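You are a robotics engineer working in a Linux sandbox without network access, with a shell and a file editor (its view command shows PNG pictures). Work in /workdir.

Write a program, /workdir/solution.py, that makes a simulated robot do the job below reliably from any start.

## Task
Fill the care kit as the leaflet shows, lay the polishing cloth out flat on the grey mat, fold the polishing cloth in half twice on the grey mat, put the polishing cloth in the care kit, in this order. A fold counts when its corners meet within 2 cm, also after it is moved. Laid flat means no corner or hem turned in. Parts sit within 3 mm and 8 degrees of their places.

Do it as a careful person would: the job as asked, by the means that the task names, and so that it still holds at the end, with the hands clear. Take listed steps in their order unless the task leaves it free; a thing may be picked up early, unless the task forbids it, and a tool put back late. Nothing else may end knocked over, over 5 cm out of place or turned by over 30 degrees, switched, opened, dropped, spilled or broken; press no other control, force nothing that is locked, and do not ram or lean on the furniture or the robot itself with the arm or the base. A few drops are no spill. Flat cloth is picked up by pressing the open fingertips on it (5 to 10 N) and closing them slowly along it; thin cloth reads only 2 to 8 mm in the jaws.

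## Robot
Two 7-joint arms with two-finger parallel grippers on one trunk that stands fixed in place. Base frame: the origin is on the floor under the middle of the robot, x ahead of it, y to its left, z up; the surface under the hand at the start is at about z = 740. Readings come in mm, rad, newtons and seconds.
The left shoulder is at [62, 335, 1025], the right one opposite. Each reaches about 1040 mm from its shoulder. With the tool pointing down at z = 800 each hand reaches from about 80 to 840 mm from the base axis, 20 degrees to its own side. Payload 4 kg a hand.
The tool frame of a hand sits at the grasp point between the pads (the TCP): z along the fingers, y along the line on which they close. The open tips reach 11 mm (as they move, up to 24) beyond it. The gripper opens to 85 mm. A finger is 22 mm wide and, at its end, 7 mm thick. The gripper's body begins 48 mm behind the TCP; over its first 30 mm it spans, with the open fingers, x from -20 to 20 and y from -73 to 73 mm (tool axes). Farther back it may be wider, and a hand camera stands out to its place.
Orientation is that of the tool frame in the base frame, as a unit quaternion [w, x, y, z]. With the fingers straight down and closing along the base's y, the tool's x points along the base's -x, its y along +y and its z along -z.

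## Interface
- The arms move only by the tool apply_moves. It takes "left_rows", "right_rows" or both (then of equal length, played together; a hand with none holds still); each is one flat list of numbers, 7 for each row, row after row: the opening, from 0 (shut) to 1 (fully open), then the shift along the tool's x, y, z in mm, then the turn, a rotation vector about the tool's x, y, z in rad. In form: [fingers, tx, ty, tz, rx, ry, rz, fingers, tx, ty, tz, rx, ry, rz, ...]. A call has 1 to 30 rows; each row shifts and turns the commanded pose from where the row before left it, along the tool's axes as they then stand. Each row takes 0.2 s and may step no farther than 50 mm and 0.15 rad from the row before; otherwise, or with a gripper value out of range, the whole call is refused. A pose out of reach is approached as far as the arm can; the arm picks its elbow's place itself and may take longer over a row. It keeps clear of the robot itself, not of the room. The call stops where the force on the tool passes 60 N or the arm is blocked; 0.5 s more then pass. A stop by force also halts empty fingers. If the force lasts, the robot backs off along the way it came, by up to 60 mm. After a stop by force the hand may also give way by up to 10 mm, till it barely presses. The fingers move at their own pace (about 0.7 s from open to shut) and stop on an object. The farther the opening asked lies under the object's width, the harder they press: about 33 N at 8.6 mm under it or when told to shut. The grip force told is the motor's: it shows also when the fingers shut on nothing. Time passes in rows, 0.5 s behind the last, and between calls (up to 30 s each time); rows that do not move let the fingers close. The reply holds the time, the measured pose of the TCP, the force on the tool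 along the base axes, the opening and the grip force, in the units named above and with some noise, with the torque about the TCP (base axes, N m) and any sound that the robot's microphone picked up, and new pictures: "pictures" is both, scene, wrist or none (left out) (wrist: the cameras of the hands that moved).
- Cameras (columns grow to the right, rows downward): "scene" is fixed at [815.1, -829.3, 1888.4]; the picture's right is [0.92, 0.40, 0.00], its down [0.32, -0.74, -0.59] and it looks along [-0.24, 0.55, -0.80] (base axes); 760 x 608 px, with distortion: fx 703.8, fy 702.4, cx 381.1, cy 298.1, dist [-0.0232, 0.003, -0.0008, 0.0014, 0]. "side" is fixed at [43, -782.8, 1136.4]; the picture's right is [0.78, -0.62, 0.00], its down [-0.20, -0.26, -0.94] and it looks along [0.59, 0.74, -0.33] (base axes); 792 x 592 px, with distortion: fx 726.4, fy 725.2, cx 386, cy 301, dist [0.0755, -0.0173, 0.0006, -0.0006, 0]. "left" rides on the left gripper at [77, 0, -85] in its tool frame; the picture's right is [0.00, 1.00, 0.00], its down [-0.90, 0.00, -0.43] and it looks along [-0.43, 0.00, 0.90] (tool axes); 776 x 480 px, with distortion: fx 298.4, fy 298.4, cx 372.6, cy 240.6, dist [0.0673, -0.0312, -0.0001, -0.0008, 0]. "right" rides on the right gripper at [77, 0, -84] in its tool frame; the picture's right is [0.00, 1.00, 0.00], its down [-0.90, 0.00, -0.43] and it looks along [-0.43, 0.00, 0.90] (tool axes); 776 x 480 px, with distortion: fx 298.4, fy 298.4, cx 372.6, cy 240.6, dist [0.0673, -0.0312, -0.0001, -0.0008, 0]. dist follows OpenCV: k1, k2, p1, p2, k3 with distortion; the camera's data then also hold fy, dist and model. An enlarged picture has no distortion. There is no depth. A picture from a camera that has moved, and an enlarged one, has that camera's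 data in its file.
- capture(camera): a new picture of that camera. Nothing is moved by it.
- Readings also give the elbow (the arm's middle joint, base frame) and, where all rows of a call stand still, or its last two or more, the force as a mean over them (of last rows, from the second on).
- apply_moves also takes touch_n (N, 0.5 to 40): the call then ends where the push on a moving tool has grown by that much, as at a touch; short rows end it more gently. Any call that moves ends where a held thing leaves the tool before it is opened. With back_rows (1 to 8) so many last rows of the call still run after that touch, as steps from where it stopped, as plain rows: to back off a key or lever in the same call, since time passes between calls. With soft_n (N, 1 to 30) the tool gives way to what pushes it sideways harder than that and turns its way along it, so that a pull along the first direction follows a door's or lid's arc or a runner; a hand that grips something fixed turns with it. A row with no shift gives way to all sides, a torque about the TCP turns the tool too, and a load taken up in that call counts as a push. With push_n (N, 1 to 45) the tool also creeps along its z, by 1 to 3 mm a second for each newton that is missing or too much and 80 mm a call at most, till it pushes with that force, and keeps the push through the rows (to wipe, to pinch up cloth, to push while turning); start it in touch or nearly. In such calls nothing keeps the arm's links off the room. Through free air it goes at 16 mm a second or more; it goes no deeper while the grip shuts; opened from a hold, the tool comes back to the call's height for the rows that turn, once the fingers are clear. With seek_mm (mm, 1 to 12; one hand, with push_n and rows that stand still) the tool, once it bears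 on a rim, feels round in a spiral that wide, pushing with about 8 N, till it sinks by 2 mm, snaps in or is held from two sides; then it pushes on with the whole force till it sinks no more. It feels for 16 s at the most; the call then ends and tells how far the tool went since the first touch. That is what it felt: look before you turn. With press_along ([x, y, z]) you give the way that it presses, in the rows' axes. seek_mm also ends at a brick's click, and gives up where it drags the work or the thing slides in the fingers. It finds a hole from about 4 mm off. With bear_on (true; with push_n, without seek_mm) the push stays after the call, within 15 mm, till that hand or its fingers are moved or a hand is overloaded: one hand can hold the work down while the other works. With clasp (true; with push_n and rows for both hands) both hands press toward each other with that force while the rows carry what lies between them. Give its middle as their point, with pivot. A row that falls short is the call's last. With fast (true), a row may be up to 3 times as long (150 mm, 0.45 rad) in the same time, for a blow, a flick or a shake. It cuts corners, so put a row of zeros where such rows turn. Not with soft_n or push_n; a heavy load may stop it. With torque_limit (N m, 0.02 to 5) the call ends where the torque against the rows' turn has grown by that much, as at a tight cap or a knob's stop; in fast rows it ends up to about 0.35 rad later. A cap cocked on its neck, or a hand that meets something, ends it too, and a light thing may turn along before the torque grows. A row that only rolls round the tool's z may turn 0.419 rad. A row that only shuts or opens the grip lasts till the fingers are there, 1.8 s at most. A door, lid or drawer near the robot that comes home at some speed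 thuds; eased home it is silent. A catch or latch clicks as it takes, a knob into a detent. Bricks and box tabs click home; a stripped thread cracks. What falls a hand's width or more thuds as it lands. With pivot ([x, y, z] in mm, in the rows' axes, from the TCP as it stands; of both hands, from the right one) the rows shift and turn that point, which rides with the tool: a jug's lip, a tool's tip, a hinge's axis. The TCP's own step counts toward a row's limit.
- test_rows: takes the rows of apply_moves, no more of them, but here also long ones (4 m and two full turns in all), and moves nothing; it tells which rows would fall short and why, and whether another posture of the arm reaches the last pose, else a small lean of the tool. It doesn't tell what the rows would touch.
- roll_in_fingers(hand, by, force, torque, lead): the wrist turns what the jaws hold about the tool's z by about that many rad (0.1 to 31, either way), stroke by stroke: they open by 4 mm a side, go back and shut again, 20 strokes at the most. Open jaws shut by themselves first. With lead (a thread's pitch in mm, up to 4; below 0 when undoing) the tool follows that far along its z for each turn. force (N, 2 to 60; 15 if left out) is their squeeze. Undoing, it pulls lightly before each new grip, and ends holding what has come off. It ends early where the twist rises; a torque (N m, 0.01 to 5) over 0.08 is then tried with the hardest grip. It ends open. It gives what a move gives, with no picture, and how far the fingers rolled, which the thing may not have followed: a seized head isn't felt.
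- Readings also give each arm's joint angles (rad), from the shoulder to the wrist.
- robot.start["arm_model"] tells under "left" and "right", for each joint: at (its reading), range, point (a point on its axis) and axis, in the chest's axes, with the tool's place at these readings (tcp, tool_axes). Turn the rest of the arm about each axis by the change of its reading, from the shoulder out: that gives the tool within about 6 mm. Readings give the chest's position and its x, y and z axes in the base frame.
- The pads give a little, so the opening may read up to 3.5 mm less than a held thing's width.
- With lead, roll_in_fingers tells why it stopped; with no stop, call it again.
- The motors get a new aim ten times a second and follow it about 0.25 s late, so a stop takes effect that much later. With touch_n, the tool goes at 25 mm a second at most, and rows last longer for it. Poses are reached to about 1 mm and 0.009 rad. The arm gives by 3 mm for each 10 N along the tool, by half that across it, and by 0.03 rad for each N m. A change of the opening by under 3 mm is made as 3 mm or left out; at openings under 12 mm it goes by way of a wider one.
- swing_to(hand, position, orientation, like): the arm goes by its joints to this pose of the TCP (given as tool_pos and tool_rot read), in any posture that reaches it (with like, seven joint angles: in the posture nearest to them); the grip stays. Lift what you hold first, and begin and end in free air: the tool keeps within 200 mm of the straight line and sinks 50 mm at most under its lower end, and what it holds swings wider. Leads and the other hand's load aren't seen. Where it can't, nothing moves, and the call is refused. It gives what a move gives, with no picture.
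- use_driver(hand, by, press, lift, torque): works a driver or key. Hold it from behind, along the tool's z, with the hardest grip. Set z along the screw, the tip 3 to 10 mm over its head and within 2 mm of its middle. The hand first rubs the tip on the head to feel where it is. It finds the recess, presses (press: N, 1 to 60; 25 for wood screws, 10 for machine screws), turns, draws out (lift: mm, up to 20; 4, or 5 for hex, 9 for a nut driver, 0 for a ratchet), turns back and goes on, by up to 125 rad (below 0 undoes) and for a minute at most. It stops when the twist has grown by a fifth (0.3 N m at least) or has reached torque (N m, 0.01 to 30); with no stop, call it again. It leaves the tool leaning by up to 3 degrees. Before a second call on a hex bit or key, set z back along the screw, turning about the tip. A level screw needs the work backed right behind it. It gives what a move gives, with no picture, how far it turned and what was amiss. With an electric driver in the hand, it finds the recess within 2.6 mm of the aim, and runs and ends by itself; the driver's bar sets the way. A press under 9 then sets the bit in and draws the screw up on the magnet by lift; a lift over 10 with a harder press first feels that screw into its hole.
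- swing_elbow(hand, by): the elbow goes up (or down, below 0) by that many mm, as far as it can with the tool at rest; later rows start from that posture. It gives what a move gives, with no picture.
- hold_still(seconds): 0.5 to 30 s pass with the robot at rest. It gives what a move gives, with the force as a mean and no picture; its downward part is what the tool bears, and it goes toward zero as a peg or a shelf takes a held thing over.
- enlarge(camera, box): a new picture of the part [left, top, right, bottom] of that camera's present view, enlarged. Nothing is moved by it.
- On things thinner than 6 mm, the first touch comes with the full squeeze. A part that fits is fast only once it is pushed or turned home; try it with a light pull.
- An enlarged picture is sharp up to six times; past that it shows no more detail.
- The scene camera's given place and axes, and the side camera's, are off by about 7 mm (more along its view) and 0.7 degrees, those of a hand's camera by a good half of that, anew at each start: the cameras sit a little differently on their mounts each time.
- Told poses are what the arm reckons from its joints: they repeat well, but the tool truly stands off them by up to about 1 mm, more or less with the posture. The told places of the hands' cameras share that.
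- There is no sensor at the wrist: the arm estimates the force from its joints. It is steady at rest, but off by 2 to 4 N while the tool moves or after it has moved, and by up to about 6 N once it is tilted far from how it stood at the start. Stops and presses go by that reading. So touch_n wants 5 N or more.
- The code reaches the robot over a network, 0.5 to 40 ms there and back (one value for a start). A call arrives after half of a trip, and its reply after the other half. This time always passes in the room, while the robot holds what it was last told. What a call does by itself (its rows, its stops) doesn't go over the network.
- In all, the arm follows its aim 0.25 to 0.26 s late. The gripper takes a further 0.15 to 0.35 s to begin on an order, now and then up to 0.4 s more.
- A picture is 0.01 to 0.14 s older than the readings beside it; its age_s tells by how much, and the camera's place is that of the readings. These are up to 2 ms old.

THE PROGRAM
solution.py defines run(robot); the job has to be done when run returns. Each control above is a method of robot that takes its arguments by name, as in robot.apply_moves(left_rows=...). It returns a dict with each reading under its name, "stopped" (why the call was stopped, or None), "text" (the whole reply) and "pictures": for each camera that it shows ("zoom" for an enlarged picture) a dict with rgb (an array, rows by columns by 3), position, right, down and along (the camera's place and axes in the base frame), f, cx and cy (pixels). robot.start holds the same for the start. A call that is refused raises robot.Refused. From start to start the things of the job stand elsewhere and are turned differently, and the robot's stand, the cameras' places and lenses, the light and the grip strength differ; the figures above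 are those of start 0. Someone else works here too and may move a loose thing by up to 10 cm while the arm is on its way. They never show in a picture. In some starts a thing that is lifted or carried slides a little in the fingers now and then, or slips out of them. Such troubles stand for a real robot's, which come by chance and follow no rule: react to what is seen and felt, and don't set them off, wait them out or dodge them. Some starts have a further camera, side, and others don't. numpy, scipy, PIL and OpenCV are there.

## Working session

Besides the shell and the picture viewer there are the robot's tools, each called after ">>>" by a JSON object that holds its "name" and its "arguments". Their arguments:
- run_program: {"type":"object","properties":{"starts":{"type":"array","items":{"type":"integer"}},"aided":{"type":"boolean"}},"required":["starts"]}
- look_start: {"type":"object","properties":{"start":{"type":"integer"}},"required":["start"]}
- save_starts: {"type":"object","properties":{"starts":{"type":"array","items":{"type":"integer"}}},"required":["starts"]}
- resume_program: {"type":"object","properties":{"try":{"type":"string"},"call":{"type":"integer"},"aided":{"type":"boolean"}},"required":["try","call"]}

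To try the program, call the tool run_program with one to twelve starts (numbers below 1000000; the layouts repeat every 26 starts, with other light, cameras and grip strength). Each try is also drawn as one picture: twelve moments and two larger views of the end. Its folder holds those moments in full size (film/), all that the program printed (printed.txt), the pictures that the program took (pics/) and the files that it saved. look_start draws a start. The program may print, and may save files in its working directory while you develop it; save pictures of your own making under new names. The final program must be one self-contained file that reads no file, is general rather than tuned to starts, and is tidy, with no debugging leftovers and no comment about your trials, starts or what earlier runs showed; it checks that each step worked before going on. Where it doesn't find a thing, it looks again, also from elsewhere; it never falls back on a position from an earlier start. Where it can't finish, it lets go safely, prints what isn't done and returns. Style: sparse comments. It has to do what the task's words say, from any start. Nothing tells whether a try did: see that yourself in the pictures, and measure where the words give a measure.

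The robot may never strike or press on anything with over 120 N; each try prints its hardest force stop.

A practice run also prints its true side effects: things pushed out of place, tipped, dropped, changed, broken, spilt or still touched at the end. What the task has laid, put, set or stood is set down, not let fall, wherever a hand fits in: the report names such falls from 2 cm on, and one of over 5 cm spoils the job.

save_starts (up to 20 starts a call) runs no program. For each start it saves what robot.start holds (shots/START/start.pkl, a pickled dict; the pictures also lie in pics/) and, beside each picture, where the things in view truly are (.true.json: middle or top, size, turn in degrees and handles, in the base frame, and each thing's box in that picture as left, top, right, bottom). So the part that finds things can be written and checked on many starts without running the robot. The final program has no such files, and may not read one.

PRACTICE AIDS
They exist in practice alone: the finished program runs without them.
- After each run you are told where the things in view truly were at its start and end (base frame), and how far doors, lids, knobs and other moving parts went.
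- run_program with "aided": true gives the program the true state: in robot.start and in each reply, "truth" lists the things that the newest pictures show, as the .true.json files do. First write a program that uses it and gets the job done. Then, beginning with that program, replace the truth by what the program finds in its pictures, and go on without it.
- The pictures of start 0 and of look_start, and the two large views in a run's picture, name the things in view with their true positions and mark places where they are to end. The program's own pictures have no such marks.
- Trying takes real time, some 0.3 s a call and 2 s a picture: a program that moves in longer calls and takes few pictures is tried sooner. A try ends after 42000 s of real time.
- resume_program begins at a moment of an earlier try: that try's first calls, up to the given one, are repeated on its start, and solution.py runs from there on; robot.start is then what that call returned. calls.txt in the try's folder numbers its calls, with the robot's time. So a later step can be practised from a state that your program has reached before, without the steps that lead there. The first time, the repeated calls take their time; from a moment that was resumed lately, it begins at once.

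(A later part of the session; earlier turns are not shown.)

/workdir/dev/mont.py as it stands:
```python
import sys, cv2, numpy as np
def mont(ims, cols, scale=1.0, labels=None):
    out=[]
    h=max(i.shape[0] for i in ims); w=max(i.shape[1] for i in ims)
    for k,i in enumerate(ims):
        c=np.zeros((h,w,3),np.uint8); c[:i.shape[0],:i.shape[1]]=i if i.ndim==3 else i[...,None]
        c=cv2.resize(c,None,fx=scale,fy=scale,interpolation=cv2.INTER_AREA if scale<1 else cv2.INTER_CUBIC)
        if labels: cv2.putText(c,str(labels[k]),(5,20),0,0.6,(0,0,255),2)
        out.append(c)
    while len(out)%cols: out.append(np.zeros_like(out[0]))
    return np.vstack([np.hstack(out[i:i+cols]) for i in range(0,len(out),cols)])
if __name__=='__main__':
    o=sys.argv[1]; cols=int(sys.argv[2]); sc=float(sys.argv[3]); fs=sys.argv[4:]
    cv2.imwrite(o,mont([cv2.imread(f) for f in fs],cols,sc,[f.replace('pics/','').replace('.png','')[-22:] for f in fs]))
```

```bash
cd /workdir; for s in 520 521 522 524; do echo == $s; tail -n +2 runs/079_start$s/log.txt | cut -c1-230; done
```

```text
== 520
{}
  [6] see A=0.425 L=[344, 57, 299, 146] tips=[83, 122, 83, 86, 100] T [[506, -50], [457, -130], [724, -157], [728, 84]] open=0.44 top=772 max=345
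[6] t=31.8 flatten
[6] t=31.8 stroke
  [8] see A=0.490 L=[344, 58, 290, 166] tips=[119, 86, 91, 99, 81] T [[506, -52], [464, -124], [735, -177], [725, 104]] open=0.52 top=770 max=347
    slant 0 {'left': 61.908873372072094, 'right': 86.91563032436497} l=85.2/0 r=85.2/0 [[506, -52, 741], [464, -124, 750], [735, -177, 741], [725, 104, 742]]
[8] t=39.2 spread
   pinch 38 l=2.3/7 r=2.3/5
    hung l=2.0/8 r=2.3/5 [[304, 62, 809], [304, -206, 809], [349, -147, 1039], [352, 45, 1051]]
    half 4.0 3.2 l=2.3/7 r=2.3/5 [[295, 67, 809], [303, -206, 807], [349, -154, 1039], [351, 53, 1050]]
  [18] see A=0.937 L=[283, 293, 292, 291] tips=[90, 104, 89, 98] T [[465, 83], [460, -213], [753, -204], [750, 89]] open=0.96 top=747 max=419
[18] t=64.0 tug
[18] t=64.0 stroke
  [20] see A=0.960 L=[297, 297, 296, 290] tips=[92, 104, 92, 91] T [[450, 86], [455, -215], [753, -203], [749, 88]] open=0.98 top=747 max=422
[20] t=70.0 tug
[20] t=70.0 stroke
  [22] see A=0.961 L=[296, 297, 298, 294] tips=[90, 100, 92, 91] T [[450, 86], [455, -215], [755, -206], [749, 90]] open=0.99 top=746 max=424
   reached 1 True
[22] t=76.7 fold_once
   pinch 42 l=2.3/3 r=2.0/32
  [29] see A=0.489 L=[300, 148, 301, 142] tips=[91, 103, 91, 96] T [[470, -118], [468, -115], [752, -11], [750, -15]] open=0.51 top=752 max=302
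   reached 2 True
[29] t=117.0 fold_twice
[29] t=117.0 turn_sideways
   pinch 42 l=3.2/4 r=54.9/0
    under l=2.0/32 r=54.9/0 [[476, -77, 741], [484, -74, 743], [705, 6, 748], [712, 6, 741]]
       [0.089, 1.101, 0.037, 1.306, 2.075, -1.112, 0.726] [[-1.3, 0.8, -0.1], [2.8, -2.4, -0.1]]
    shut l=2.0/32 r=2.0/32 [[486, -81, 741], [494, -79, 743], [696, -11, 747], [703, -12, 741]]
       [-0.035, 1.271, 0.08, 1.234, 1.862, -1.447, -0.62] [[-1.5, 0.9, 0.0], [2.6, -2.0, 0.2]]
    hang l=2.0/32 r=2.0/32 [[673, -122, 797], [666, -116, 806], [724, -120, 823], [707, -116, 813]]
       [-0.119, 1.225, 0.044, 0.918, 1.787, -1.592, -0.976] [[0.3, -0.1, 1.0], [1.5, -1.8, 0.7]]
    down l=2.0/32 r=2.0/32 [[659, -119, 741], [650, -114, 741], [622, -122, 745], [640, -121, 742]]
    free l=34.1/0 r=30.4/0 [[654, -127, 741], [649, -116, 741], [629, -126, 747], [641, -126, 743]]
       [-0.007, 0.84, 0.082, 1.775, 2.03, -0.988, 0.93] [[-0.2, 1.3, 0.1], [0.9, -1.2, 0.2]]
[44] t=164.4 turn_back
  [47] see A=0.247 L=[146, 137, 158, 137] tips=[112, 94, 89, 114] T [[654, -127], [649, -116], [629, -126], [641, -126]] open=0.26 top=765 max=25
   reached 3 True
[47] t=175.6 stow
    nose -44.0 hem -21.1 top 126.0 ear -21.4 l=85.2/0 r=85.2/0 [[654, -127, 741], [649, -116, 741], [629, -126, 747], [641, -126, 743]]
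[49] t=179.9 turn_sideways
    under l=41.6/0 r=85.2/0 [[654, -127, 741], [649, -116, 741], [626, -126, 747], [641, -126, 743]]
       [-0.096, 1.052, -0.07, 1.747, 1.833, -1.082, 1.178] [[-0.2, 0.4, 1.0], [2.4, -3.4, 0.4]]
    shut l=41.6/0 r=0.0/24 [[654, -127, 741], [649, -116, 741], [626, -126, 747], [641, -126, 743]]
       [0.007, 0.948, 0.031, 1.778, 1.911, -0.937, 1.045] [[-0.3, 0.3, 1.4], [1.9, -1.4, 1.1]]
   MISHAP
TROUBLE Enough()
[55] t=193.8 trouble | l p=[521.2, 27.9, 876.9] F=[-0.3, 0.3, 1.4] w=41.6 gf=0.1 | r p=[529.3, -105.7, 775.5] F=[1.9, -1.4, 1.1] w=0.0 gf=24.1
== 521
{}
  [6] see A=0.416 L=[346, 58, 301, 140] tips=[119, 84, 89, 98, 82] T [[600, 24], [531, -37], [783, -134], [853, 94]] open=0.44 top=772 max=348
[6] t=27.1 flatten
[6] t=27.1 stroke
  [8] see A=0.481 L=[345, 57, 292, 168] tips=[67, 116, 85, 88, 97] T [[600, 22], [541, -30], [786, -157], [856, 114]] open=0.51 top=768 max=346
    slant 0 {'left': 61.09912499177953, 'right': 86.77069723783667} l=85.3/0 r=85.3/0 [[600, 22, 741], [541, -30, 747], [786, -157, 741], [856, 114, 742]]
[8] t=34.7 spread
   pinch 38 l=2.4/6 r=2.4/5
    hung l=2.4/5 r=2.4/4 [[435, 100, 807], [418, -151, 806], [452, -99, 1039], [447, 99, 1052]]
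    half 1.5 4.1 l=2.7/8 r=2.7/6 [[409, 114, 808], [394, -145, 805], [452, -103, 1039], [447, 106, 1053]]
  [17] see A=0.922 L=[280, 292, 292, 292] tips=[86, 97, 82, 97] T [[567, 137], [559, -160], [853, -154], [847, 140]] open=0.96 top=749 max=416
[17] t=57.0 tug
[17] t=57.0 stroke
  [19] see A=0.954 L=[298, 297, 298, 290] tips=[90, 95, 82, 88] T [[548, 140], [552, -162], [853, -152], [847, 140]] open=0.99 top=747 max=422
   reached 1 True
[19] t=63.1 fold_once
   pinch 42 l=2.4/4 r=2.0/38
  [26] see A=0.486 L=[301, 146, 303, 143] tips=[91, 90, 95, 90] T [[566, -110], [568, -107], [850, -3], [848, -6]] open=0.51 top=752 max=303
   reached 2 True
[26] t=95.0 fold_twice
[26] t=95.0 turn_sideways
   pinch 42 l=2.0/38 r=54.7/0
    under l=2.0/39 r=54.7/0 [[573, -70, 741], [576, -67, 742], [816, 20, 746], [818, 16, 741]]
       [0.11, 1.234, 0.098, 0.958, 2.039, -1.159, 0.475] [[0.1, -0.4, 0.4], [0.8, 0.0, 0.4]]
    shut l=2.0/38 r=2.0/38 [[596, -82, 741], [599, -79, 742], [795, -9, 748], [799, -10, 741]]
       [-0.03, 1.363, 0.073, 0.955, 1.784, -1.388, -0.843] [[0.1, -0.9, 0.4], [0.2, 0.9, 0.2]]
    hang l=2.0/37 r=2.0/38 [[729, -78, 803], [722, -75, 809], [769, -50, 821], [763, -56, 819]]
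       [-0.058, 1.26, -0.002, 0.834, 1.785, -1.52, -1.049] [[-0.1, -1.4, -2.5], [-0.3, 3.5, -0.4]]
    down l=2.0/38 r=2.0/38 [[666, -78, 741], [659, -76, 741], [648, -70, 748], [652, -63, 743]]
    free l=34.3/0 r=29.9/0 [[666, -78, 741], [659, -76, 741], [654, -70, 747], [654, -65, 743]]
       [0.072, 0.862, 0.045, 1.709, 2.012, -0.944, 0.84] [[0.3, 1.0, 0.9], [-0.5, -0.8, -0.6]]
[41] t=133.2 turn_back
  [44] see A=0.245 L=[149, 144, 152, 142] tips=[107, 89, 102, 113] T [[666, -78], [659, -76], [654, -70], [654, -65]] open=0.26 top=761 max=18
   reached 3 True
[44] t=145.3 stow
    nose -42.0 hem -21.0 top 126.8 ear -22.0 l=85.3/0 r=84.7/0 [[666, -78, 741], [659, -76, 741], [654, -70, 747], [654, -65, 743]]
[46] t=149.5 turn_sideways
    under l=42.2/0 r=84.7/0 [[666, -78, 741], [659, -76, 741], [652, -71, 748], [654, -64, 743]]
       [-0.005, 1.066, -0.093, 1.688, 1.773, -1.033, 1.117] [[0.9, -0.5, 0.5], [-0.2, 0.3, 0.8]]
    shut l=42.2/0 r=1.7/38 [[666, -78, 741], [659, -76, 741], [648, -71, 748], [654, -64, 743]]
       [0.099, 0.969, 0.017, 1.705, 1.881, -0.904, 0.956] [[0.2, -0.4, 0.3], [-0.1, -1.1, 0.3]]
   pinch 42 l=4.4/4 r=1.7/38
    ploughed l=4.4/4 r=1.7/38 [[664, -80, 741], [657, -77, 741], [648, -71, 747], [653, -65, 743]]
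       [0.098, 0.969, 0.017, 1.705, 1.881, -0.904, 0.958] [[-2.1, 0.5, 3.1], [0.2, -0.8, 0.6]]
    hang l=2.4/38 r=1.7/38 [[763, -393, 796], [760, -391, 801], [763, -386, 815], [762, -382, 811]]
       [-0.508, 1.33, 0.117, 0.648, 1.747, -1.733, -1.115] [[2.3, 0.5, -0.9], [0.7, 1.3, 0.1]]
    down l=2.4/38 r=1.7/38 [[737, -395, 746], [730, -393, 746], [713, -397, 752], [721, -388, 750]]
    free l=34.3/0 r=29.9/0 [[733, -399, 746], [726, -396, 746], [712, -401, 752], [718, -393, 748]]
       [-0.311, 1.005, 0.333, 1.223, 2.316, -1.431, 0.878] [[0.2, 0.9, -0.1], [-0.9, -0.1, 0.5]]
[62] t=185.4 turn_back
  [65] see A=0.257 L=[151, 147, 158, 140] tips=[103, 93, 120, 112] T [[733, -399], [726, -396], [712, -401], [718, -393]] open=0.27 top=762 max=21
   reached 4 True
DONE 193.7 [[733.0, -399.0, 746.0], [726.0, -396.0, 746.0], [712.0, -401.0, 752.0], [718.0, -393.0, 748.0]]
== 522
{}
  [6] see A=0.413 L=[149, 341, 59, 292] tips=[68, 120, 83, 86, 96] T [[545, 4], [524, -84], [785, -22], [710, 206]] open=0.44 top=772 max=345
[6] t=32.1 flatten
[6] t=32.1 stroke
  [8] see A=0.473 L=[166, 342, 57, 286] tips=[73, 116, 86, 84, 95] T [[546, 3], [528, -75], [801, -38], [701, 224]] open=0.51 top=770 max=345
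    slant 0 {'left': 62.704020796516964, 'right': 84.98719946633415} l=85.3/0 r=84.8/0 [[546, 3, 741], [528, -75, 747], [801, -38, 741], [701, 224, 742]]
[8] t=39.7 spread
   pinch 38 l=1.9/15 r=1.9/10
    hung l=1.9/15 r=1.9/11 [[374, 120, 825], [372, -156, 815], [406, -102, 1038], [405, 96, 1052]]
    half 4.0 4.9 l=1.9/15 r=2.4/12 [[352, 121, 825], [385, -146, 811], [405, -108, 1038], [405, 104, 1052]]
  [18] see A=0.927 L=[279, 293, 292, 292] tips=[84, 89, 93, 97] T [[528, 146], [510, -151], [803, -161], [810, 133]] open=0.96 top=750 max=413
[18] t=64.2 tug
[18] t=64.2 stroke
  [20] see A=0.954 L=[297, 297, 298, 291] tips=[86, 93, 88, 86] T [[508, 150], [504, -152], [803, -157], [808, 135]] open=1.0 top=748 max=426
   reached 1 True
[20] t=70.4 fold_once
   pinch 42 l=2.4/6 r=2.4/5
  [26] see A=0.486 L=[301, 146, 303, 147] tips=[89, 86, 93, 91] T [[517, -109], [521, -106], [803, -2], [797, -2]] open=0.52 top=751 max=305
   reached 2 True
[26] t=98.5 fold_twice
[26] t=98.5 turn_sideways
   pinch 42 l=2.4/8 r=54.8/0
    under l=2.4/8 r=54.8/0 [[516, -64, 741], [523, -61, 743], [766, 21, 744], [764, 19, 741]]
       [0.108, 1.194, 0.066, 1.061, 2.096, -1.199, 0.592] [[-0.8, -2.2, -1.6], [3.0, -1.4, -1.7]]
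    shut l=2.4/8 r=1.6/42 [[526, -67, 741], [532, -64, 743], [750, -4, 745], [748, -2, 741]]
       [-0.016, 1.351, 0.087, 0.995, 1.852, -1.48, -0.784] [[-0.8, -2.4, -1.5], [1.9, -0.6, -0.8]]
    hang l=2.4/8 r=1.6/43 [[696, -56, 784], [691, -58, 797], [728, -72, 823], [699, -69, 822]]
       [-0.056, 1.22, 0.01, 0.93, 1.775, -1.515, -0.993] [[-1.9, -0.3, -1.6], [0.3, -0.5, -3.5]]
    down l=2.4/8 r=1.6/43 [[674, -47, 741], [661, -50, 741], [620, -81, 743], [630, -77, 741]]
    free l=34.0/0 r=30.5/0 [[674, -48, 741], [661, -50, 741], [628, -83, 744], [634, -78, 741]]
       [0.082, 0.84, 0.051, 1.772, 1.979, -0.922, 0.88] [[0.8, -1.1, 0.1], [0.2, 0.9, -1.1]]
[41] t=146.7 turn_back
  [44] see A=0.259 L=[117, 142, 166, 146] tips=[97, 104, 94, 88, 98, 108] T [[674, -48], [661, -50], [628, -83], [634, -78]] open=0.28 top=763 max=58
   reached 3 False
[44] t=159.1 stow
    nose -36.1 hem -18.0 top 125.9 ear -13.7 l=85.3/0 r=85.3/0 [[674, -48, 741], [661, -50, 741], [628, -83, 744], [634, -78, 741]]
[46] t=163.4 turn_sideways
    under l=42.4/0 r=85.3/0 [[673, -48, 741], [661, -50, 741], [627, -83, 744], [633, -78, 741]]
       [-0.005, 1.052, -0.099, 1.744, 1.754, -1.018, 1.157] [[-1.8, -0.2, 0.0], [1.3, -1.8, -1.0]]
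    shut l=42.4/0 r=1.6/43 [[670, -50, 741], [657, -52, 741], [618, -83, 744], [628, -78, 741]]
       [0.101, 0.953, 0.016, 1.766, 1.838, -0.894, 1.021] [[-1.7, -0.2, 0.1], [0.2, -1.2, 0.0]]
   pinch 42 l=4.1/10 r=1.6/43
    ploughed l=4.1/10 r=1.6/43 [[669, -49, 741], [656, -51, 741], [619, -81, 744], [629, -77, 741]]
       [0.101, 0.953, 0.016, 1.766, 1.838, -0.894, 1.021] [[-0.9, 0.0, 4.3], [0.1, -1.6, -0.3]]
    hang l=2.7/5 r=1.6/43 [[684, -283, 746], [671, -380, 804], [671, -383, 836], [695, -310, 762]]
       [-0.527, 1.335, 0.112, 0.632, 1.822, -1.869, -1.079] [[-0.3, -2.5, -2.7], [0.4, -1.7, -1.9]]
    down l=3.2/6 r=1.6/42 [[679, -278, 749], [656, -376, 746], [645, -392, 749], [682, -298, 756]]
    free l=34.3/0 r=29.7/0 [[680, -278, 748], [655, -376, 746], [646, -391, 746], [681, -301, 746]]
       [-0.368, 0.915, 0.258, 1.422, 2.381, -1.328, 0.951] [[0.9, -1.2, -1.2], [0.8, -0.3, -1.0]]
[62] t=200.5 turn_back
  [65] see A=0.251 L=[137, 146, 122, 161] tips=[112, 97, 124, 111] T [[680, -278], [655, -376], [646, -391], [681, -301]] open=0.26 top=790 max=118
   reached 4 False
TROUBLE Enough()
[65] t=210.2 trouble | l p=[555.6, 420.4, 999.4] F=[0.1, 0.3, -0.1] w=85.3 gf=0.0 | r p=[567.4, -402.7, 960.3] F=[0.0, -1.7, 0.9] w=85.3 gf=0.0
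== 524
{}
  [6] see A=0.417 L=[347, 55, 300, 140] tips=[70, 118, 84, 86, 96] T [[488, 96], [424, 30], [683, -49], [736, 184]] open=0.45 top=771 max=348
[6] t=32.3 flatten
[6] t=32.3 stroke
  [8] see A=0.487 L=[347, 55, 290, 171] tips=[70, 116, 85, 88, 97] T [[487, 94], [432, 37], [688, -71], [739, 202]] open=0.52 top=768 max=349
    slant 0 {'left': 63.56718723243128, 'right': 88.0167564190235} l=85.3/0 r=85.3/0 [[487, 94, 741], [432, 37, 745], [688, -71, 741], [739, 202, 742]]
[8] t=39.5 spread
   pinch 38 l=2.4/6 r=2.4/7
    hung l=2.4/5 r=2.0/7 [[323, 163, 811], [329, -105, 812], [358, -49, 1041], [352, 130, 1038]]
    half 4.0 3.3 l=2.4/5 r=2.4/7 [[313, 173, 811], [293, -96, 809], [358, -58, 1041], [352, 136, 1038]]
  [18] see A=0.943 L=[289, 291, 294, 292] tips=[84, 95, 92, 98] T [[460, 183], [458, -111], [754, -107], [750, 187]] open=0.97 top=746 max=417
[18] t=62.6 tug
[18] t=62.6 stroke
  [20] see A=0.955 L=[296, 297, 296, 292] tips=[85, 95, 95, 88] T [[452, 186], [455, -114], [754, -106], [749, 186]] open=0.98 top=747 max=420
   reached 1 True
[20] t=68.7 fold_once
   pinch 42 l=2.0/26 r=2.0/26
  [26] see A=0.489 L=[304, 145, 301, 146] tips=[88, 88, 96, 87] T [[470, -75], [466, -75], [750, 27], [747, 28]] open=0.51 top=751 max=302
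   reached 2 True
[26] t=87.6 fold_twice
[26] t=87.6 turn_sideways
   pinch 42 l=4.1/3 r=54.7/0
    under l=2.4/27 r=54.7/0 [[466, -29, 741], [462, -26, 742], [716, 60, 743], [715, 60, 741]]
       [0.073, 1.115, -0.131, 1.286, 2.182, -0.988, 0.632] [[-0.6, -2.0, -0.7], [0.4, -2.2, -1.1]]
    shut l=2.4/27 r=0.0/22 [[477, -30, 741], [477, -29, 742], [707, 51, 743], [706, 51, 741]]
       [-0.042, 1.269, -0.073, 1.251, 1.922, -1.309, -0.651] [[0.7, -2.1, 0.0], [-1.1, -1.0, -0.9]]
    under l=2.4/27 r=54.7/0 [[477, -24, 741], [477, -23, 742], [704, 53, 743], [703, 53, 741]]
       [0.061, 1.115, -0.141, 1.283, 2.199, -0.988, 0.623] [[-0.8, -2.2, 1.1], [-1.8, 0.1, -1.5]]
    shut l=2.4/26 r=1.7/27 [[480, -23, 741], [481, -24, 742], [689, 29, 743], [688, 34, 741]]
       [-0.051, 1.272, -0.073, 1.237, 1.934, -1.316, -0.66] [[-0.8, -2.1, 1.1], [-0.5, -1.4, -1.7]]
    hang l=2.4/27 r=1.7/26 [[720, -8, 787], [682, -10, 798], [741, -19, 827], [741, -6, 825]]
       [-0.035, 1.215, -0.136, 0.956, 1.85, -1.372, -0.998] [[-1.7, -0.1, -1.5], [-1.6, -1.7, -1.1]]
    down l=2.0/27 r=2.0/27 [[674, -4, 741], [664, -7, 741], [617, -25, 741], [621, -22, 741]]
    free l=33.7/0 r=29.6/0 [[668, -9, 741], [664, -8, 741], [623, -29, 742], [621, -26, 741]]
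       [0.058, 0.855, -0.148, 1.752, 2.037, -0.757, 0.775] [[1.3, -2.5, -0.7], [-0.2, -1.9, -0.8]]
[47] t=146.8 turn_back
  [50] see A=0.259 L=[132, 146, 161, 148] tips=[101, 99, 89, 95, 116] T [[668, -9], [664, -8], [623, -29], [621, -26]] open=0.28 top=761 max=50
   reached 3 True
[50] t=158.0 stow
    nose -36.0 hem -20.0 top 130.0 ear -19.8 l=85.3/0 r=85.3/0 [[668, -9, 741], [664, -8, 741], [623, -29, 742], [621, -26, 741]]
[52] t=162.2 turn_sideways
    under l=42.2/0 r=85.3/0 [[667, -9, 741], [664, -8, 741], [619, -29, 742], [618, -26, 741]]
       [0.084, 1.061, -0.122, 1.723, 1.674, -0.969, 1.145] [[0.4, -0.3, -0.2], [-0.4, -1.6, -0.9]]
    shut l=42.2/0 r=2.0/26 [[666, -10, 741], [663, -8, 741], [615, -29, 742], [617, -26, 741]]
       [0.187, 0.96, -0.017, 1.742, 1.785, -0.827, 0.979] [[0.5, -0.3, -0.4], [-0.1, 0.2, -1.1]]
   pinch 42 l=4.4/7 r=2.0/26
    ploughed l=4.4/7 r=2.0/26 [[664, -12, 741], [660, -10, 741], [615, -29, 741], [616, -26, 741]]
       [0.187, 0.96, -0.017, 1.742, 1.785, -0.827, 0.979] [[-2.0, -1.0, 3.7], [-0.9, -0.5, 0.0]]
    hang l=3.1/4 r=2.0/26 [[643, -254, 746], [608, -330, 802], [622, -329, 844], [660, -262, 761]]
       [-0.464, 1.276, 0.086, 0.766, 1.934, -1.925, -0.962] [[0.3, -2.2, -0.4], [-1.1, -0.7, -2.1]]
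    down l=3.1/4 r=2.0/26 [[634, -259, 757], [583, -333, 746], [587, -327, 748], [632, -253, 757]]
    free l=34.3/0 r=30.3/0 [[636, -260, 751], [583, -333, 746], [587, -328, 748], [633, -253, 752]]
       [-0.389, 0.803, 0.133, 1.684, 2.412, -1.141, 0.979] [[0.5, -1.1, -0.2], [0.9, -1.5, -1.6]]
[68] t=200.0 turn_back
  [71] see A=0.239 L=[143, 147, 129, 148] tips=[124, 104, 122, 104, 110] T [[636, -260], [583, -333], [587, -328], [633, -253]] open=0.24 top=787 max=94
   reached 4 False
TROUBLE Enough()
[71] t=209.3 trouble | l p=[503.9, 470.2, 999.0] F=[1.1, 0.1, -0.3] w=85.3 gf=0.1 | r p=[518.3, -352.2, 959.8] F=[-1.4, -1.3, 0.0] w=83.3 gf=0.0
```

```bash
cd /workdir; cat dev/w0.py dev/wc.py dev/v0.py dev/e12.py; for s in 520 521 522 524 526 527 528 529 534 535 539 543; do echo $s $(ls runs/079_start$s/pics | wc -l) $(ls runs/079_start$s/pics | grep -c zoom); done
```

```text
_survey = survey
def survey(arms):
    mat, kit, views = _survey(arms); log('cal', ints(mat), TRUTH['grey mat_top']['top'], arms.mounts); return mat, kit, views
def note(self, tag):
    log('   ', tag, widths(self.arms), ints(tc()[0]))
Folder.note = note
Packer.note = lambda self, tag: log('   ', tag)
def part_truth(part):
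    t = TRUTH.get(part.name)
    return t and (vec(*t['centre']), t['tilt'])
def seen_line(part, s):
    t = part_truth(part)
    if s is None or t is None: return f"{part.colour} seen={s is not None} true={t}"
    return f"{part.colour} at {ints(s.foot)} err={s.foot + s.axis * part.height / 2 - t[0]} tilt={math.degrees(math.acos(np.clip(s.axis[2], -1, 1))):.0f}/{t[1]} s={s.score:.2f}"
def ptrace(name, after=None):
    old = getattr(Packer, name)
    def new(self, *a, **k):
        if after is None: log(f"[{self.arms.robot.n}] t={self.arms.reply['t']} {name}", *[x.colour if isinstance(x, Part) else f"{x.hand[0]} az={x.azimuth:.0f} lean={x.lean} room={x.room:.0f}" for x in a if isinstance(x, (Part, Grip))])
        r = old(self, *a, **k)
        if after: after(self, r, *a, **k)
        return r
    setattr(Packer, name, new)
for name in ('search', 'shift', 'insert'): ptrace(name)
ptrace('__init__', lambda self, r, *a: [log('  survey', seen_line(p, s)) for p, s in self.seen.items()])
for name in ('inspect', 'search'): ptrace(name, lambda self, r, part, *a: log(f'  [{self.arms.robot.n}] saw', seen_line(part, self.seen[part])))
ptrace('take', lambda self, r, part, grip: log('   took', widths(self.arms), part_truth(part)))
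_is_seated = is_seated
def is_seated(part, views, foot):
    r = _is_seated(part, views, foot); t = part_truth(part); log('   seated', part.colour, r, *is_seated.last, 'true', t[0] - foot - UP * part.height / 2, t[1]); return r
def ints(a): return np.round(a).astype(int).tolist()
def tc():
    c = TRUTH['polishing cloth']; return np.array(c['own_corners'], float), c
def cloth_truth():
    if 'polishing cloth' not in TRUTH: return ''
    C, c = tc(); P = C[:, :2]
    return f"T {ints(P)} open={c['lies_open']} top={c['top_z']:.0f} max={max(norm(a - b) for a in P for b in P):.0f}"
def traced(cls, name, after=None):
    old = getattr(cls, name, None)
    if old is None: return
    def new(self, *a, **k):
        if after is None: log(f"[{self.arms.robot.n}] t={self.arms.reply['t']} {name}")
        r = old(self, *a, **k)
        if after: after(self, r, *a, **k)
        return r
    setattr(cls, name, new)
def widths(arms): return ' '.join(f"{h[0]}={arms.read(h, 'grip_width')}/{arms.read(h, 'finger_force'):.0f}" for h in HANDS)
def seen(self, o, *a, **k): log(f"  [{self.arms.robot.n}] see A={o.area:.3f} L={ints(o.lengths)} tips={[int(t.angle) for t in o.tips()]}", cloth_truth())
for name in ('spread', 'tug', 'shake_out', 'put_down', 'fold_once', 'fold_twice', 'stow', 'flatten', 'untuck'): traced(Folder, name)
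traced(Folder, 'look', seen); traced(Folder, 'stow', seen)
traced(Folder, 'pinch', lambda self, r, grip, width, *a, **k: log('   pinch', width, widths(self.arms)))
def resumed(robot, text):
    robot = Spy(robot); arms = Arms(robot)
    m = eval(re.search(r"cal (\[.*?\]) (\[.*?\])", text)[2]); M = eval(re.search(r"(\{'left.*?\})", text)[1], {'array': np.array})
    for h in HANDS: arms.mounts[h][:] = M[h]; arms.goal[h] = arms.goal[h]._replace(width=85 if arms.goal[h].width > 84 else arms.goal[h].width)
    log(text); mat = Frame(m[0] + 0.5, m[1], 0); return arms, Folder(arms, mat, Frame(mat.x + 92, mat.y - 322, 0))
def snap(arms, centre, half=170, cam='side'):
    if cam not in CAMS:
        try: CAMS[cam] = arms.robot.capture(camera=cam)['pictures'][cam]
        except Exception: CAMS[cam] = None
    c = CAMS[cam]
    if c is None: return
    d = centre - c["position"]; z = d @ c["along"]; u, v = c["cx"] + c["f"] * d @ c["right"] / z, c["cy"] + c["f"] * d @ c["down"] / z
    k = half * c["f"] / z; H, W = c["rgb"].shape[:2]
    arms.robot.enlarge(camera=cam, box=[int(max(0, u - k)), int(max(0, v - k * .78)), int(min(W, u + k)), int(min(H, v + k * .78))])
CAMS = {}
def variant():
    """Counts the runs of this solution, so that several resumes in a row try several variants."""
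    mine = int(os.path.basename(os.getcwd())[:3]) if os.path.basename(os.getcwd())[:3].isdigit() else 0
    return mine - FIRST
SIDEWAYS_JOINTS = [0.15, 1.0, 0.0, 1.6, 1.9, -0.9, 1.0]
HOOK, PINCH = 'right', 'left'
def hooked(point, azimuth, lean, roll, width=0.0):
    """The lower fingertip's near edge at the point."""
    axes = aim(azimuth, lean) @ turn(UP, SIDE[HOOK] * roll)
    return {HOOK: Pose(point - axes @ vec(11, SIDE[HOOK] * (width / 2 + 3.5), tip_length(width)), axes, width)}
def swing_like(arms, hand, pose, like):
    x, y, z, w = Rotation.from_matrix(pose.axes).as_quat().tolist()
    arms.reply = arms.robot.swing_to(hand=hand, position=pose.place.tolist(), orientation=[w, x, y, z], like=like)
    arms.goal[hand] = arms.goal[hand]._replace(place=pose.place, axes=pose.axes)
def run(robot):
    arms, f = resumed(robot, CAL); V = {**BASE, **VARIANTS[variant() % len(VARIANTS)]}; log(os.getcwd(), V); mat = f.mat; s = -SIDE[HOOK]
    strip = f.look(azimuth=20)
    folded, free = strip.middle(0), strip.middle(2); across = unit(folded - free); breadth = norm(folded - free)
    frame = Frame(*free[:2], bearing(across) - 90); log(frame, breadth)
    def tell(tag, centre=None, half=70):
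        C = tc()[0]
        if centre is not None: snap(arms, centre, half)
        log(f'[{arms.robot.n}]', tag, widths(arms), [arms.read(h, 'contact_force') for h in HANDS], 'frame', ints(np.c_[frame.local(C), C[:, 2] - TABLE]), arms.read('right', 'joint angles'))
    def grip(z, w, y=0): return abreast({PINCH: frame.at(0, breadth - 12 + y, CLOTH + 1 + z)}, frame.yaw, 0, w)
    def under(y, z, w, lean=56): return hooked(frame.at(V['off'], y, TABLE + z), frame.yaw + 90, lean, 90, w)
    swing_like(arms, HOOK, under(-50, 130, 70)[HOOK], SIDEWAYS_JOINTS)
    f.pinch(grip, 42, {**grip(70, 42), **under(-40, 30, 70)})
    arms.go({**grip(78, 0, -23), **under(-35, 5.5, 70)}, {HOOK: Pose(), 'rows': 2}, step=15, pictures='wrist'); tell('arch', frame.at(0, 10, TABLE + 20), 90)
    arms.go({**under(V['in'] - 10, 5.5, 70), 'step': 12}, pictures='wrist'); tell('under', frame.at(0, 10, TABLE + 20), 90)
    arms.go(*(under(V['in'] - 10, z, w) for z, w in ((13, 60), (20, 50), (25, 40), (29, 30), (32, 20), (33, 10), (33, 0), (33, 0), (33, 0))), pictures='wrist'); tell('shut', frame.at(0, 10, TABLE + 20), 90)
    span = breadth - 12 - V['in'] - 2
    end = Frame(535, mat.y - 50, 0)
    def at(back, z, share, width=0, own=0):
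        up = heading(180) * math.sin(share * math.pi / 2) + UP * math.cos(share * math.pi / 2)
        point = end.at(back, 0, CLOTH + z)
        return {**abreast({PINCH: point + heading(end.yaw + 90) * span}, end.yaw, V['tilt'] * share, width),
                **hooked(point + up * 19 + UP * 2 * share, end.yaw + 90, np.interp(share, (0, 0.55, 1), (78, 70, 45)), np.interp(share, (0.2, 0.55, 1), (0, 25, 90)), own)}
    def lay(length, lead):
        arms.go(at(length + lead, length + 6, 0), at(length + lead * 0.55, length - 16, 0.1), at(length - 4, length - 26, 0.2), step=20); tell('touch', end.at(130, 50, TABLE + 60), 130)
        arms.go(at(length / 2 + 2, 0.43 * length, 0.55), at(15, 12, 0.95), {**at(0, 4, 1), "step": 10}, step=20, pictures='wrist'); tell('down', end.at(50, 20, TABLE + 10), 120)
        def out(y, z, w): return hooked(end.at(-19, y, CLOTH + z), end.yaw + 90, 45, 90, w)
        arms.go(*(out(0, 7, w) for w in (8, 16, 24, 32, 32, 32)), {**out(-35, 7, 32), 'step': 7}, pictures='wrist'); tell('out', end.at(20, 0, TABLE + 10), 80)
        def opened(back, z): return {PINCH: at(back, z, 1)[PINCH]._replace(width=36)}
        arms.go({**opened(0, 8), "rows": 3}, {**opened(-34, 24), "step": 12}, opened(-20, 120), pictures='wrist'); tell('free', end.at(50, 50, TABLE + 10), 120)
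        return out
    mid = Frame(*(np.array(frame) * 0.5 + np.array([end.x + 180, end.y, 0]) * 0.5))
    arms.go({**abreast({PINCH: mid.at(0, span + 7, CLOTH + 90)}, mid.yaw), **hooked(mid.at(0, 7, CLOTH + 100), mid.yaw + 90, 70, 35)}, at(182, 150, 0), {**at(182, 150, 0), 'rows': 2}, step=20); frame = end; tell('hang', end.at(182, 50, TABLE + 90), 130)
    out = lay(132, 50)
    arms.go(out(-22, 6, 32), {**out(0, 6, 32), 'step': 6}, pictures='wrist'); tell('again', end.at(20, 0, TABLE + 10), 80)
    arms.go(*(out(0, 8, w) for w in (24, 16, 8, 0, 0, 0)), pictures='wrist'); tell('shut', end.at(20, 0, TABLE + 10), 80)
    f.plough({PINCH: end.at(V['pin'] - 24, span - 2)}, end.yaw, {PINCH: V['pin'] + 16}, 2.5, LEANING, 4, 4); tell('ploughed', end.at(20, 100, TABLE + 10), 100)
    arms.go(at(30, 50, 0.55), at(100, 140, 0), at(162, 150, 0), {**at(162, 150, 0), 'rows': 2}, step=20); tell('hang', end.at(182, 50, TABLE + 90), 130)
    lay(132, 30)
BASE = dict(off=4.5, tilt=28, pin=32, **{'in': 22})
VARIANTS = [{}]
520 74 12
521 86 18
522 86 18
524 92 22
526 86 18
527 58 12
528 58 12
529 86 18
534 62 12
535 86 18
539 56 0
543 86 18
```

```bash
cd /workdir; for s in 526 527 528 529 534 535 539 543; do echo == $s; tail -n +2 runs/079_start$s/log.txt | awk '/fold_once/{p=1} p' | grep -v "^       \[" | cut -c1-200; done
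```

```text
== 526
[20] t=71.0 fold_once
   pinch 42 l=1.9/26 r=1.9/27
  [26] see A=0.493 L=[300, 147, 303, 149] tips=[91, 94, 90, 97] T [[470, -105], [465, -105], [752, -6], [749, -4]] open=0.51 top=751 max=304
   reached 2 True
[26] t=90.2 fold_twice
[26] t=90.2 turn_sideways
   pinch 42 l=1.5/27 r=55.1/0
    under l=1.5/27 r=55.1/0 [[468, -62, 741], [469, -59, 742], [718, 33, 746], [717, 33, 741]]
    shut l=1.5/27 r=1.1/27 [[483, -65, 741], [492, -67, 742], [705, 19, 746], [705, 19, 741]]
    hang l=1.5/26 r=1.1/27 [[700, -56, 793], [663, -58, 810], [732, -51, 801], [721, -45, 799]]
    down l=1.5/27 r=1.1/27 [[684, -36, 741], [652, -49, 741], [655, -54, 744], [681, -32, 743]]
    free l=34.6/0 r=30.0/0 [[684, -36, 741], [652, -49, 741], [657, -54, 743], [682, -32, 743]]
[41] t=128.4 turn_back
  [44] see A=0.264 L=[144, 139, 171, 131] tips=[105, 102, 95, 79] T [[684, -36], [652, -49], [657, -54], [682, -32]] open=0.27 top=770 max=35
   reached 3 False
[44] t=139.3 stow
    nose -31.0 hem -11.0 top 134.2 ear -11.8 l=85.1/0 r=84.7/0 [[684, -36, 741], [652, -49, 741], [657, -54, 743], [682, -32, 743]]
[46] t=144.6 turn_sideways
    under l=42.6/0 r=84.7/0 [[684, -36, 741], [652, -49, 741], [657, -54, 744], [682, -32, 743]]
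    shut l=42.6/0 r=1.5/27 [[684, -36, 741], [652, -49, 741], [657, -55, 743], [682, -32, 743]]
   pinch 42 l=2.7/8 r=1.5/26
    ploughed l=2.7/8 r=1.5/26 [[683, -35, 741], [653, -48, 741], [656, -53, 743], [681, -31, 743]]
    hang l=2.3/6 r=1.5/27 [[670, -193, 740], [637, -386, 805], [677, -377, 802], [684, -209, 745]]
    down l=2.3/6 r=1.1/27 [[668, -200, 741], [614, -383, 746], [629, -380, 748], [659, -184, 741]]
    free l=33.4/0 r=30.4/0 [[668, -200, 741], [614, -383, 746], [631, -380, 748], [659, -184, 741]]
[62] t=182.4 turn_back
  [65] see A=0.313 L=[46, 253, 147, 208] tips=[103, 102, 72, 111, 114] T [[668, -200], [614, -383], [631, -380], [659, -184]] open=0.32 top=783 max=204
   reached 4 False
TROUBLE Enough()
[65] t=191.6 trouble | l p=[505.5, 420.2, 998.9] F=[0.2, -1.7, 2.2] w=85.1 gf=0.0 | r p=[518.2, -403.5, 960.2] F=[0.4, 2.5, -0.3] w=85.1 gf=0.0
== 527
[20] t=69.0 fold_once
   pinch 42 l=2.4/5 r=2.4/2
  [26] see A=0.492 L=[303, 146, 299, 146] tips=[91, 100, 87, 93] T [[405, -99], [404, -98], [700, -42], [699, -42]] open=0.51 top=752 max=301
   reached 2 True
[26] t=92.1 fold_twice
[26] t=92.1 turn_sideways
   pinch 42 l=2.4/20 r=54.4/0
    under l=2.4/21 r=54.4/0 [[421, -65, 741], [424, -63, 742], [672, -7, 744], [671, -8, 741]]
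    shut l=2.4/21 r=0.0/16 [[421, -65, 741], [433, -69, 742], [672, -7, 744], [671, -8, 741]]
    under l=2.4/21 r=53.6/0 [[425, -59, 741], [438, -67, 741], [664, -3, 744], [663, -4, 741]]
    shut l=2.4/21 r=0.0/17 [[430, -61, 741], [447, -70, 741], [663, -6, 744], [662, -5, 741]]
    under l=2.4/21 r=55.9/0 [[435, -54, 741], [449, -66, 741], [655, -8, 745], [653, -6, 741]]
    shut l=2.4/21 r=0.0/15 [[445, -60, 741], [466, -79, 741], [656, -9, 745], [653, -6, 741]]
   MISHAP Slipped('the right hand lost its hold')
   MISHAP
TROUBLE Enough()
[48] t=150.8 trouble | l p=[541.9, 51.8, 918.2] F=[1.1, 1.1, 1.1] w=2.4 gf=20.4 | r p=[557.4, -94.5, 904.5] F=[-1.0, -2.6, 3.0] w=0.0 gf=17.0
== 528
[20] t=65.4 fold_once
   pinch 42 l=2.1/12 r=2.1/6
  [26] see A=0.488 L=[302, 147, 301, 146] tips=[89, 84, 96, 97] T [[520, -78], [520, -76], [803, 29], [799, 28]] open=0.51 top=752 max=303
   reached 2 True
[26] t=102.8 fold_twice
[26] t=102.8 turn_sideways
   pinch 42 l=3.9/10 r=55.2/0
    under l=2.1/43 r=55.2/0 [[520, -43, 741], [523, -39, 742], [774, 54, 743], [773, 52, 741]]
    shut l=2.1/43 r=0.0/35 [[520, -43, 741], [523, -39, 742], [774, 54, 743], [773, 52, 741]]
    under l=2.1/44 r=56.1/0 [[524, -36, 741], [527, -33, 742], [767, 55, 742], [766, 53, 741]]
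    shut l=2.1/44 r=0.0/34 [[524, -36, 741], [527, -33, 742], [767, 55, 742], [766, 53, 741]]
    under l=2.1/44 r=55.2/0 [[536, -30, 741], [540, -27, 742], [757, 51, 742], [755, 50, 741]]
    shut l=2.1/44 r=0.0/35 [[536, -30, 741], [540, -27, 742], [757, 51, 742], [755, 50, 741]]
   MISHAP Slipped('the right hand lost its hold')
   MISHAP
TROUBLE Enough()
[48] t=163.3 trouble | l p=[639.9, 100.6, 916.3] F=[2.0, 0.3, -4.4] w=2.1 gf=43.6 | r p=[668.6, -43.6, 904.4] F=[-0.9, -1.4, -1.2] w=0.0 gf=35.1
== 529
[20] t=68.5 fold_once
   pinch 42 l=7.8/9 r=1.9/22
  [27] see A=0.493 L=[304, 148, 302, 141] tips=[89, 108, 87, 94] T [[466, -120], [469, -117], [751, -13], [747, -21]] open=0.51 top=752 max=304
   reached 2 True
[27] t=101.6 fold_twice
[27] t=101.6 turn_sideways
   pinch 42 l=4.0/2 r=54.9/0
    under l=1.9/22 r=55.2/0 [[473, -77, 741], [478, -75, 743], [717, 15, 743], [718, 6, 741]]
    shut l=1.9/22 r=1.9/22 [[482, -81, 741], [489, -80, 743], [700, -11, 744], [702, -15, 741]]
    hang l=1.9/22 r=1.9/22 [[699, -125, 796], [675, -123, 809], [741, -112, 813], [737, -110, 813]]
    down l=1.9/21 r=1.9/22 [[654, -129, 742], [650, -126, 741], [634, -122, 744], [632, -125, 742]]
    free l=34.4/0 r=30.4/0 [[654, -129, 742], [650, -126, 741], [640, -123, 745], [635, -125, 743]]
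[42] t=144.2 turn_back
  [45] see A=0.247 L=[149, 146, 153, 148] tips=[98, 87, 95, 107] T [[654, -129], [650, -126], [640, -123], [635, -125]] open=0.26 top=757 max=19
   reached 3 True
[45] t=155.3 stow
    nose -38.0 hem -20.0 top 129.0 ear -16.8 l=85.2/0 r=85.2/0 [[654, -129, 742], [650, -126, 741], [640, -123, 745], [635, -125, 743]]
[47] t=159.5 turn_sideways
    under l=41.5/0 r=85.2/0 [[653, -129, 742], [650, -126, 741], [638, -124, 745], [635, -125, 743]]
    shut l=41.5/0 r=1.9/21 [[651, -130, 743], [647, -126, 741], [630, -124, 745], [631, -125, 742]]
   pinch 42 l=2.5/22 r=1.9/22
    ploughed l=2.5/22 r=1.9/22 [[650, -130, 743], [646, -127, 741], [629, -125, 745], [630, -125, 742]]
    hang l=1.9/22 r=1.9/22 [[639, -447, 797], [631, -446, 809], [642, -435, 823], [642, -432, 816]]
    down l=2.5/22 r=1.6/22 [[639, -443, 746], [623, -443, 746], [601, -455, 747], [619, -441, 750]]
    free l=34.4/0 r=30.1/0 [[640, -443, 746], [623, -443, 746], [602, -454, 747], [619, -441, 751]]
[63] t=198.5 turn_back
  [66] see A=0.264 L=[142, 141, 162, 147] tips=[116, 118, 93, 122, 110] T [[640, -443], [623, -443], [602, -454], [619, -441]] open=0.27 top=766 max=40
   reached 4 False
TROUBLE Enough()
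[66] t=207.7 trouble | l p=[506.5, 369.8, 1000.1] F=[-0.3, -1.5, -2.3] w=84.9 gf=0.1 | r p=[516.3, -451.6, 960.0] F=[0.5, 2.7, -2.0] w=83.1 gf=0.1
== 534
[20] t=74.5 fold_once
   pinch 42 l=2.0/21 r=2.0/22
  [26] see A=0.477 L=[302, 144, 302, 143] tips=[88, 92, 92, 83] T [[403, -12], [406, -10], [702, 50], [698, 48]] open=0.51 top=752 max=305
   reached 2 True
[26] t=92.4 fold_twice
[26] t=92.4 turn_sideways
   pinch 42 l=4.0/4 r=55.2/0
    under l=2.0/22 r=55.2/0 [[410, 32, 741], [415, 34, 742], [674, 80, 746], [674, 77, 741]]
    shut l=2.0/22 r=0.0/16 [[410, 32, 741], [415, 34, 742], [674, 80, 746], [674, 77, 741]]
    under l=2.0/22 r=54.9/0 [[412, 43, 741], [417, 45, 742], [671, 83, 746], [670, 81, 741]]
    shut l=2.0/22 r=0.0/18 [[412, 43, 741], [417, 45, 742], [671, 83, 746], [670, 81, 741]]
    under l=2.0/22 r=54.9/0 [[418, 53, 741], [423, 53, 742], [663, 79, 744], [662, 78, 741]]
    shut l=2.0/22 r=0.0/17 [[418, 53, 741], [423, 53, 742], [663, 78, 744], [661, 78, 741]]
   MISHAP Slipped('the right hand lost its hold')
   MISHAP
TROUBLE Enough()
[48] t=151.9 trouble | l p=[543.1, 143.7, 916.7] F=[1.2, -1.7, -0.7] w=2.0 gf=21.7 | r p=[555.4, -3.1, 905.0] F=[-0.3, -1.1, 3.0] w=0.0 gf=16.3
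== 535
[20] t=69.8 fold_once
   pinch 42 l=2.0/19 r=2.0/20
  [26] see A=0.493 L=[304, 147, 299, 146] tips=[95, 99, 89, 91] T [[408, -91], [404, -89], [701, -30], [698, -30]] open=0.51 top=751 max=303
   reached 2 True
[26] t=88.7 fold_twice
[26] t=88.7 turn_sideways
   pinch 42 l=3.5/4 r=54.8/0
    under l=2.0/20 r=54.8/0 [[422, -51, 741], [423, -48, 742], [671, 4, 743], [670, 4, 741]]
    shut l=2.0/20 r=2.0/20 [[435, -61, 741], [444, -63, 742], [657, -10, 743], [657, -10, 741]]
    hang l=2.0/20 r=2.0/20 [[641, -85, 809], [638, -85, 819], [664, -56, 803], [659, -58, 805]]
    down l=2.0/20 r=2.0/20 [[601, -81, 741], [593, -80, 741], [599, -64, 746], [601, -61, 742]]
    free l=34.1/0 r=29.9/0 [[601, -81, 741], [593, -80, 741], [602, -63, 745], [602, -60, 743]]
[41] t=136.0 turn_back
  [44] see A=0.259 L=[136, 146, 147, 164] tips=[110, 91, 96] T [[601, -81], [593, -80], [602, -63], [602, -60]] open=0.27 top=761 max=22
   reached 3 False
[44] t=147.3 stow
    nose -36.0 hem -21.0 top 129.9 ear -22.1 l=85.1/0 r=84.7/0 [[601, -81, 741], [593, -80, 741], [602, -63, 745], [602, -60, 743]]
[46] t=151.4 turn_sideways
    under l=41.6/0 r=85.1/0 [[600, -81, 741], [592, -80, 741], [601, -63, 745], [601, -61, 742]]
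    shut l=41.6/0 r=1.1/20 [[598, -82, 741], [588, -81, 741], [599, -64, 745], [599, -61, 742]]
   pinch 42 l=4.4/4 r=1.1/20
    ploughed l=4.4/4 r=1.1/20 [[597, -82, 741], [588, -81, 741], [598, -63, 745], [599, -61, 742]]
    hang l=2.4/20 r=1.1/20 [[601, -407, 806], [579, -408, 823], [608, -376, 798], [607, -370, 795]]
    down l=2.4/20 r=1.1/20 [[581, -405, 746], [561, -407, 747], [580, -381, 748], [590, -367, 747]]
    free l=34.3/0 r=30.4/0 [[581, -405, 746], [561, -407, 747], [581, -381, 748], [590, -367, 748]]
[62] t=188.0 turn_back
  [65] see A=0.279 L=[137, 146, 156, 174] tips=[106, 93, 87] T [[581, -405], [561, -407], [581, -381], [590, -367]] open=0.29 top=766 max=49
   reached 4 False
TROUBLE Enough()
[65] t=201.4 trouble | l p=[454.3, 421.1, 1000.1] F=[-0.1, 0.3, -0.4] w=85.1 gf=0.0 | r p=[467.3, -401.3, 959.8] F=[0.1, 1.0, 1.8] w=85.1 gf=0.1
== 539
== 543
[20] t=68.9 fold_once
   pinch 42 l=2.4/4 r=2.0/33
  [27] see A=0.499 L=[304, 151, 299, 147] tips=[96, 89, 100, 88] T [[468, -117], [466, -115], [748, -14], [748, -16]] open=0.51 top=753 max=300
   reached 2 True
[27] t=102.6 fold_twice
[27] t=102.6 turn_sideways
   pinch 42 l=5.3/9 r=54.8/0
    under l=2.0/33 r=54.8/0 [[468, -74, 741], [469, -70, 742], [715, 8, 744], [716, 6, 741]]
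    shut l=2.0/32 r=1.5/33 [[479, -77, 741], [485, -76, 742], [700, -11, 744], [702, -12, 741]]
    hang l=2.0/32 r=2.0/33 [[697, -124, 795], [697, -124, 805], [722, -121, 818], [720, -119, 815]]
    down l=2.0/33 r=1.5/33 [[663, -121, 742], [658, -119, 741], [624, -128, 743], [630, -131, 741]]
    free l=33.7/0 r=29.9/0 [[663, -120, 741], [658, -118, 741], [631, -131, 743], [633, -131, 741]]
[42] t=145.0 turn_back
  [45] see A=0.262 L=[136, 147, 157, 150] tips=[100, 117, 91, 103, 101, 108] T [[663, -120], [658, -118], [631, -131], [633, -131]] open=0.27 top=759 max=34
   reached 3 True
[45] t=156.3 stow
    nose -36.0 hem -21.3 top 129.2 ear -16.4 l=85.1/0 r=85.1/0 [[663, -120, 741], [658, -118, 741], [631, -131, 743], [633, -131, 741]]
[47] t=160.6 turn_sideways
    under l=42.5/0 r=85.1/0 [[662, -120, 741], [658, -118, 741], [627, -131, 743], [632, -131, 741]]
    shut l=42.5/0 r=1.5/33 [[660, -121, 742], [656, -119, 741], [619, -131, 744], [629, -131, 741]]
   pinch 42 l=4.0/4 r=1.5/33
    ploughed l=4.0/4 r=1.5/33 [[659, -122, 741], [655, -120, 741], [619, -130, 744], [629, -130, 741]]
    hang l=2.0/32 r=1.5/32 [[628, -440, 795], [628, -441, 803], [628, -441, 835], [644, -434, 808]]
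    down l=2.0/33 r=1.5/33 [[631, -450, 746], [619, -446, 746], [596, -443, 751], [620, -441, 748]]
    free l=34.3/0 r=29.9/0 [[631, -450, 746], [619, -446, 746], [597, -443, 751], [621, -441, 748]]
[63] t=198.8 turn_back
  [66] see A=0.256 L=[138, 146, 158, 151] tips=[112, 89, 125, 111, 113] T [[631, -450], [619, -446], [597, -443], [621, -441]] open=0.27 top=774 max=35
   reached 4 True
DONE 207.9 [[631.0, -450.0, 746.0], [619.0, -446.0, 746.0], [597.0, -443.0, 751.0], [621.0, -441.0, 748.0]]
```

```bash
cd /workdir; ls runs/079_start522/pics/*.png | xargs -n1 basename | tr '\n' ' '; python dev/mont.py view/a.png 3 0.7 $(ls runs/079_start522/pics/*zoom*.png)
```

```text
000_left.png 000_right.png 000_scene.png 000_side.png 005_left.png 005_right.png 006_left.png 006_right.png 008_left.png 008_right.png 009_left.png 009_right.png 013_left.png 013_right.png 026_left.png 026_right.png 029_left.png 029_right.png 038_left.png 038_right.png 046_zoom.png 047_right.png 050_zoom.png 053_zoom.png 057_zoom.png 058_right.png 062_left.png 062_right.png 064_left.png 064_right.png 065_left.png 065_right.png 069_zoom.png 070_right.png 072_zoom.png 076_zoom.png 079_zoom.png 083_zoom.png 084_right.png 087_left.png 087_right.png 089_left.png 089_right.png 
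```

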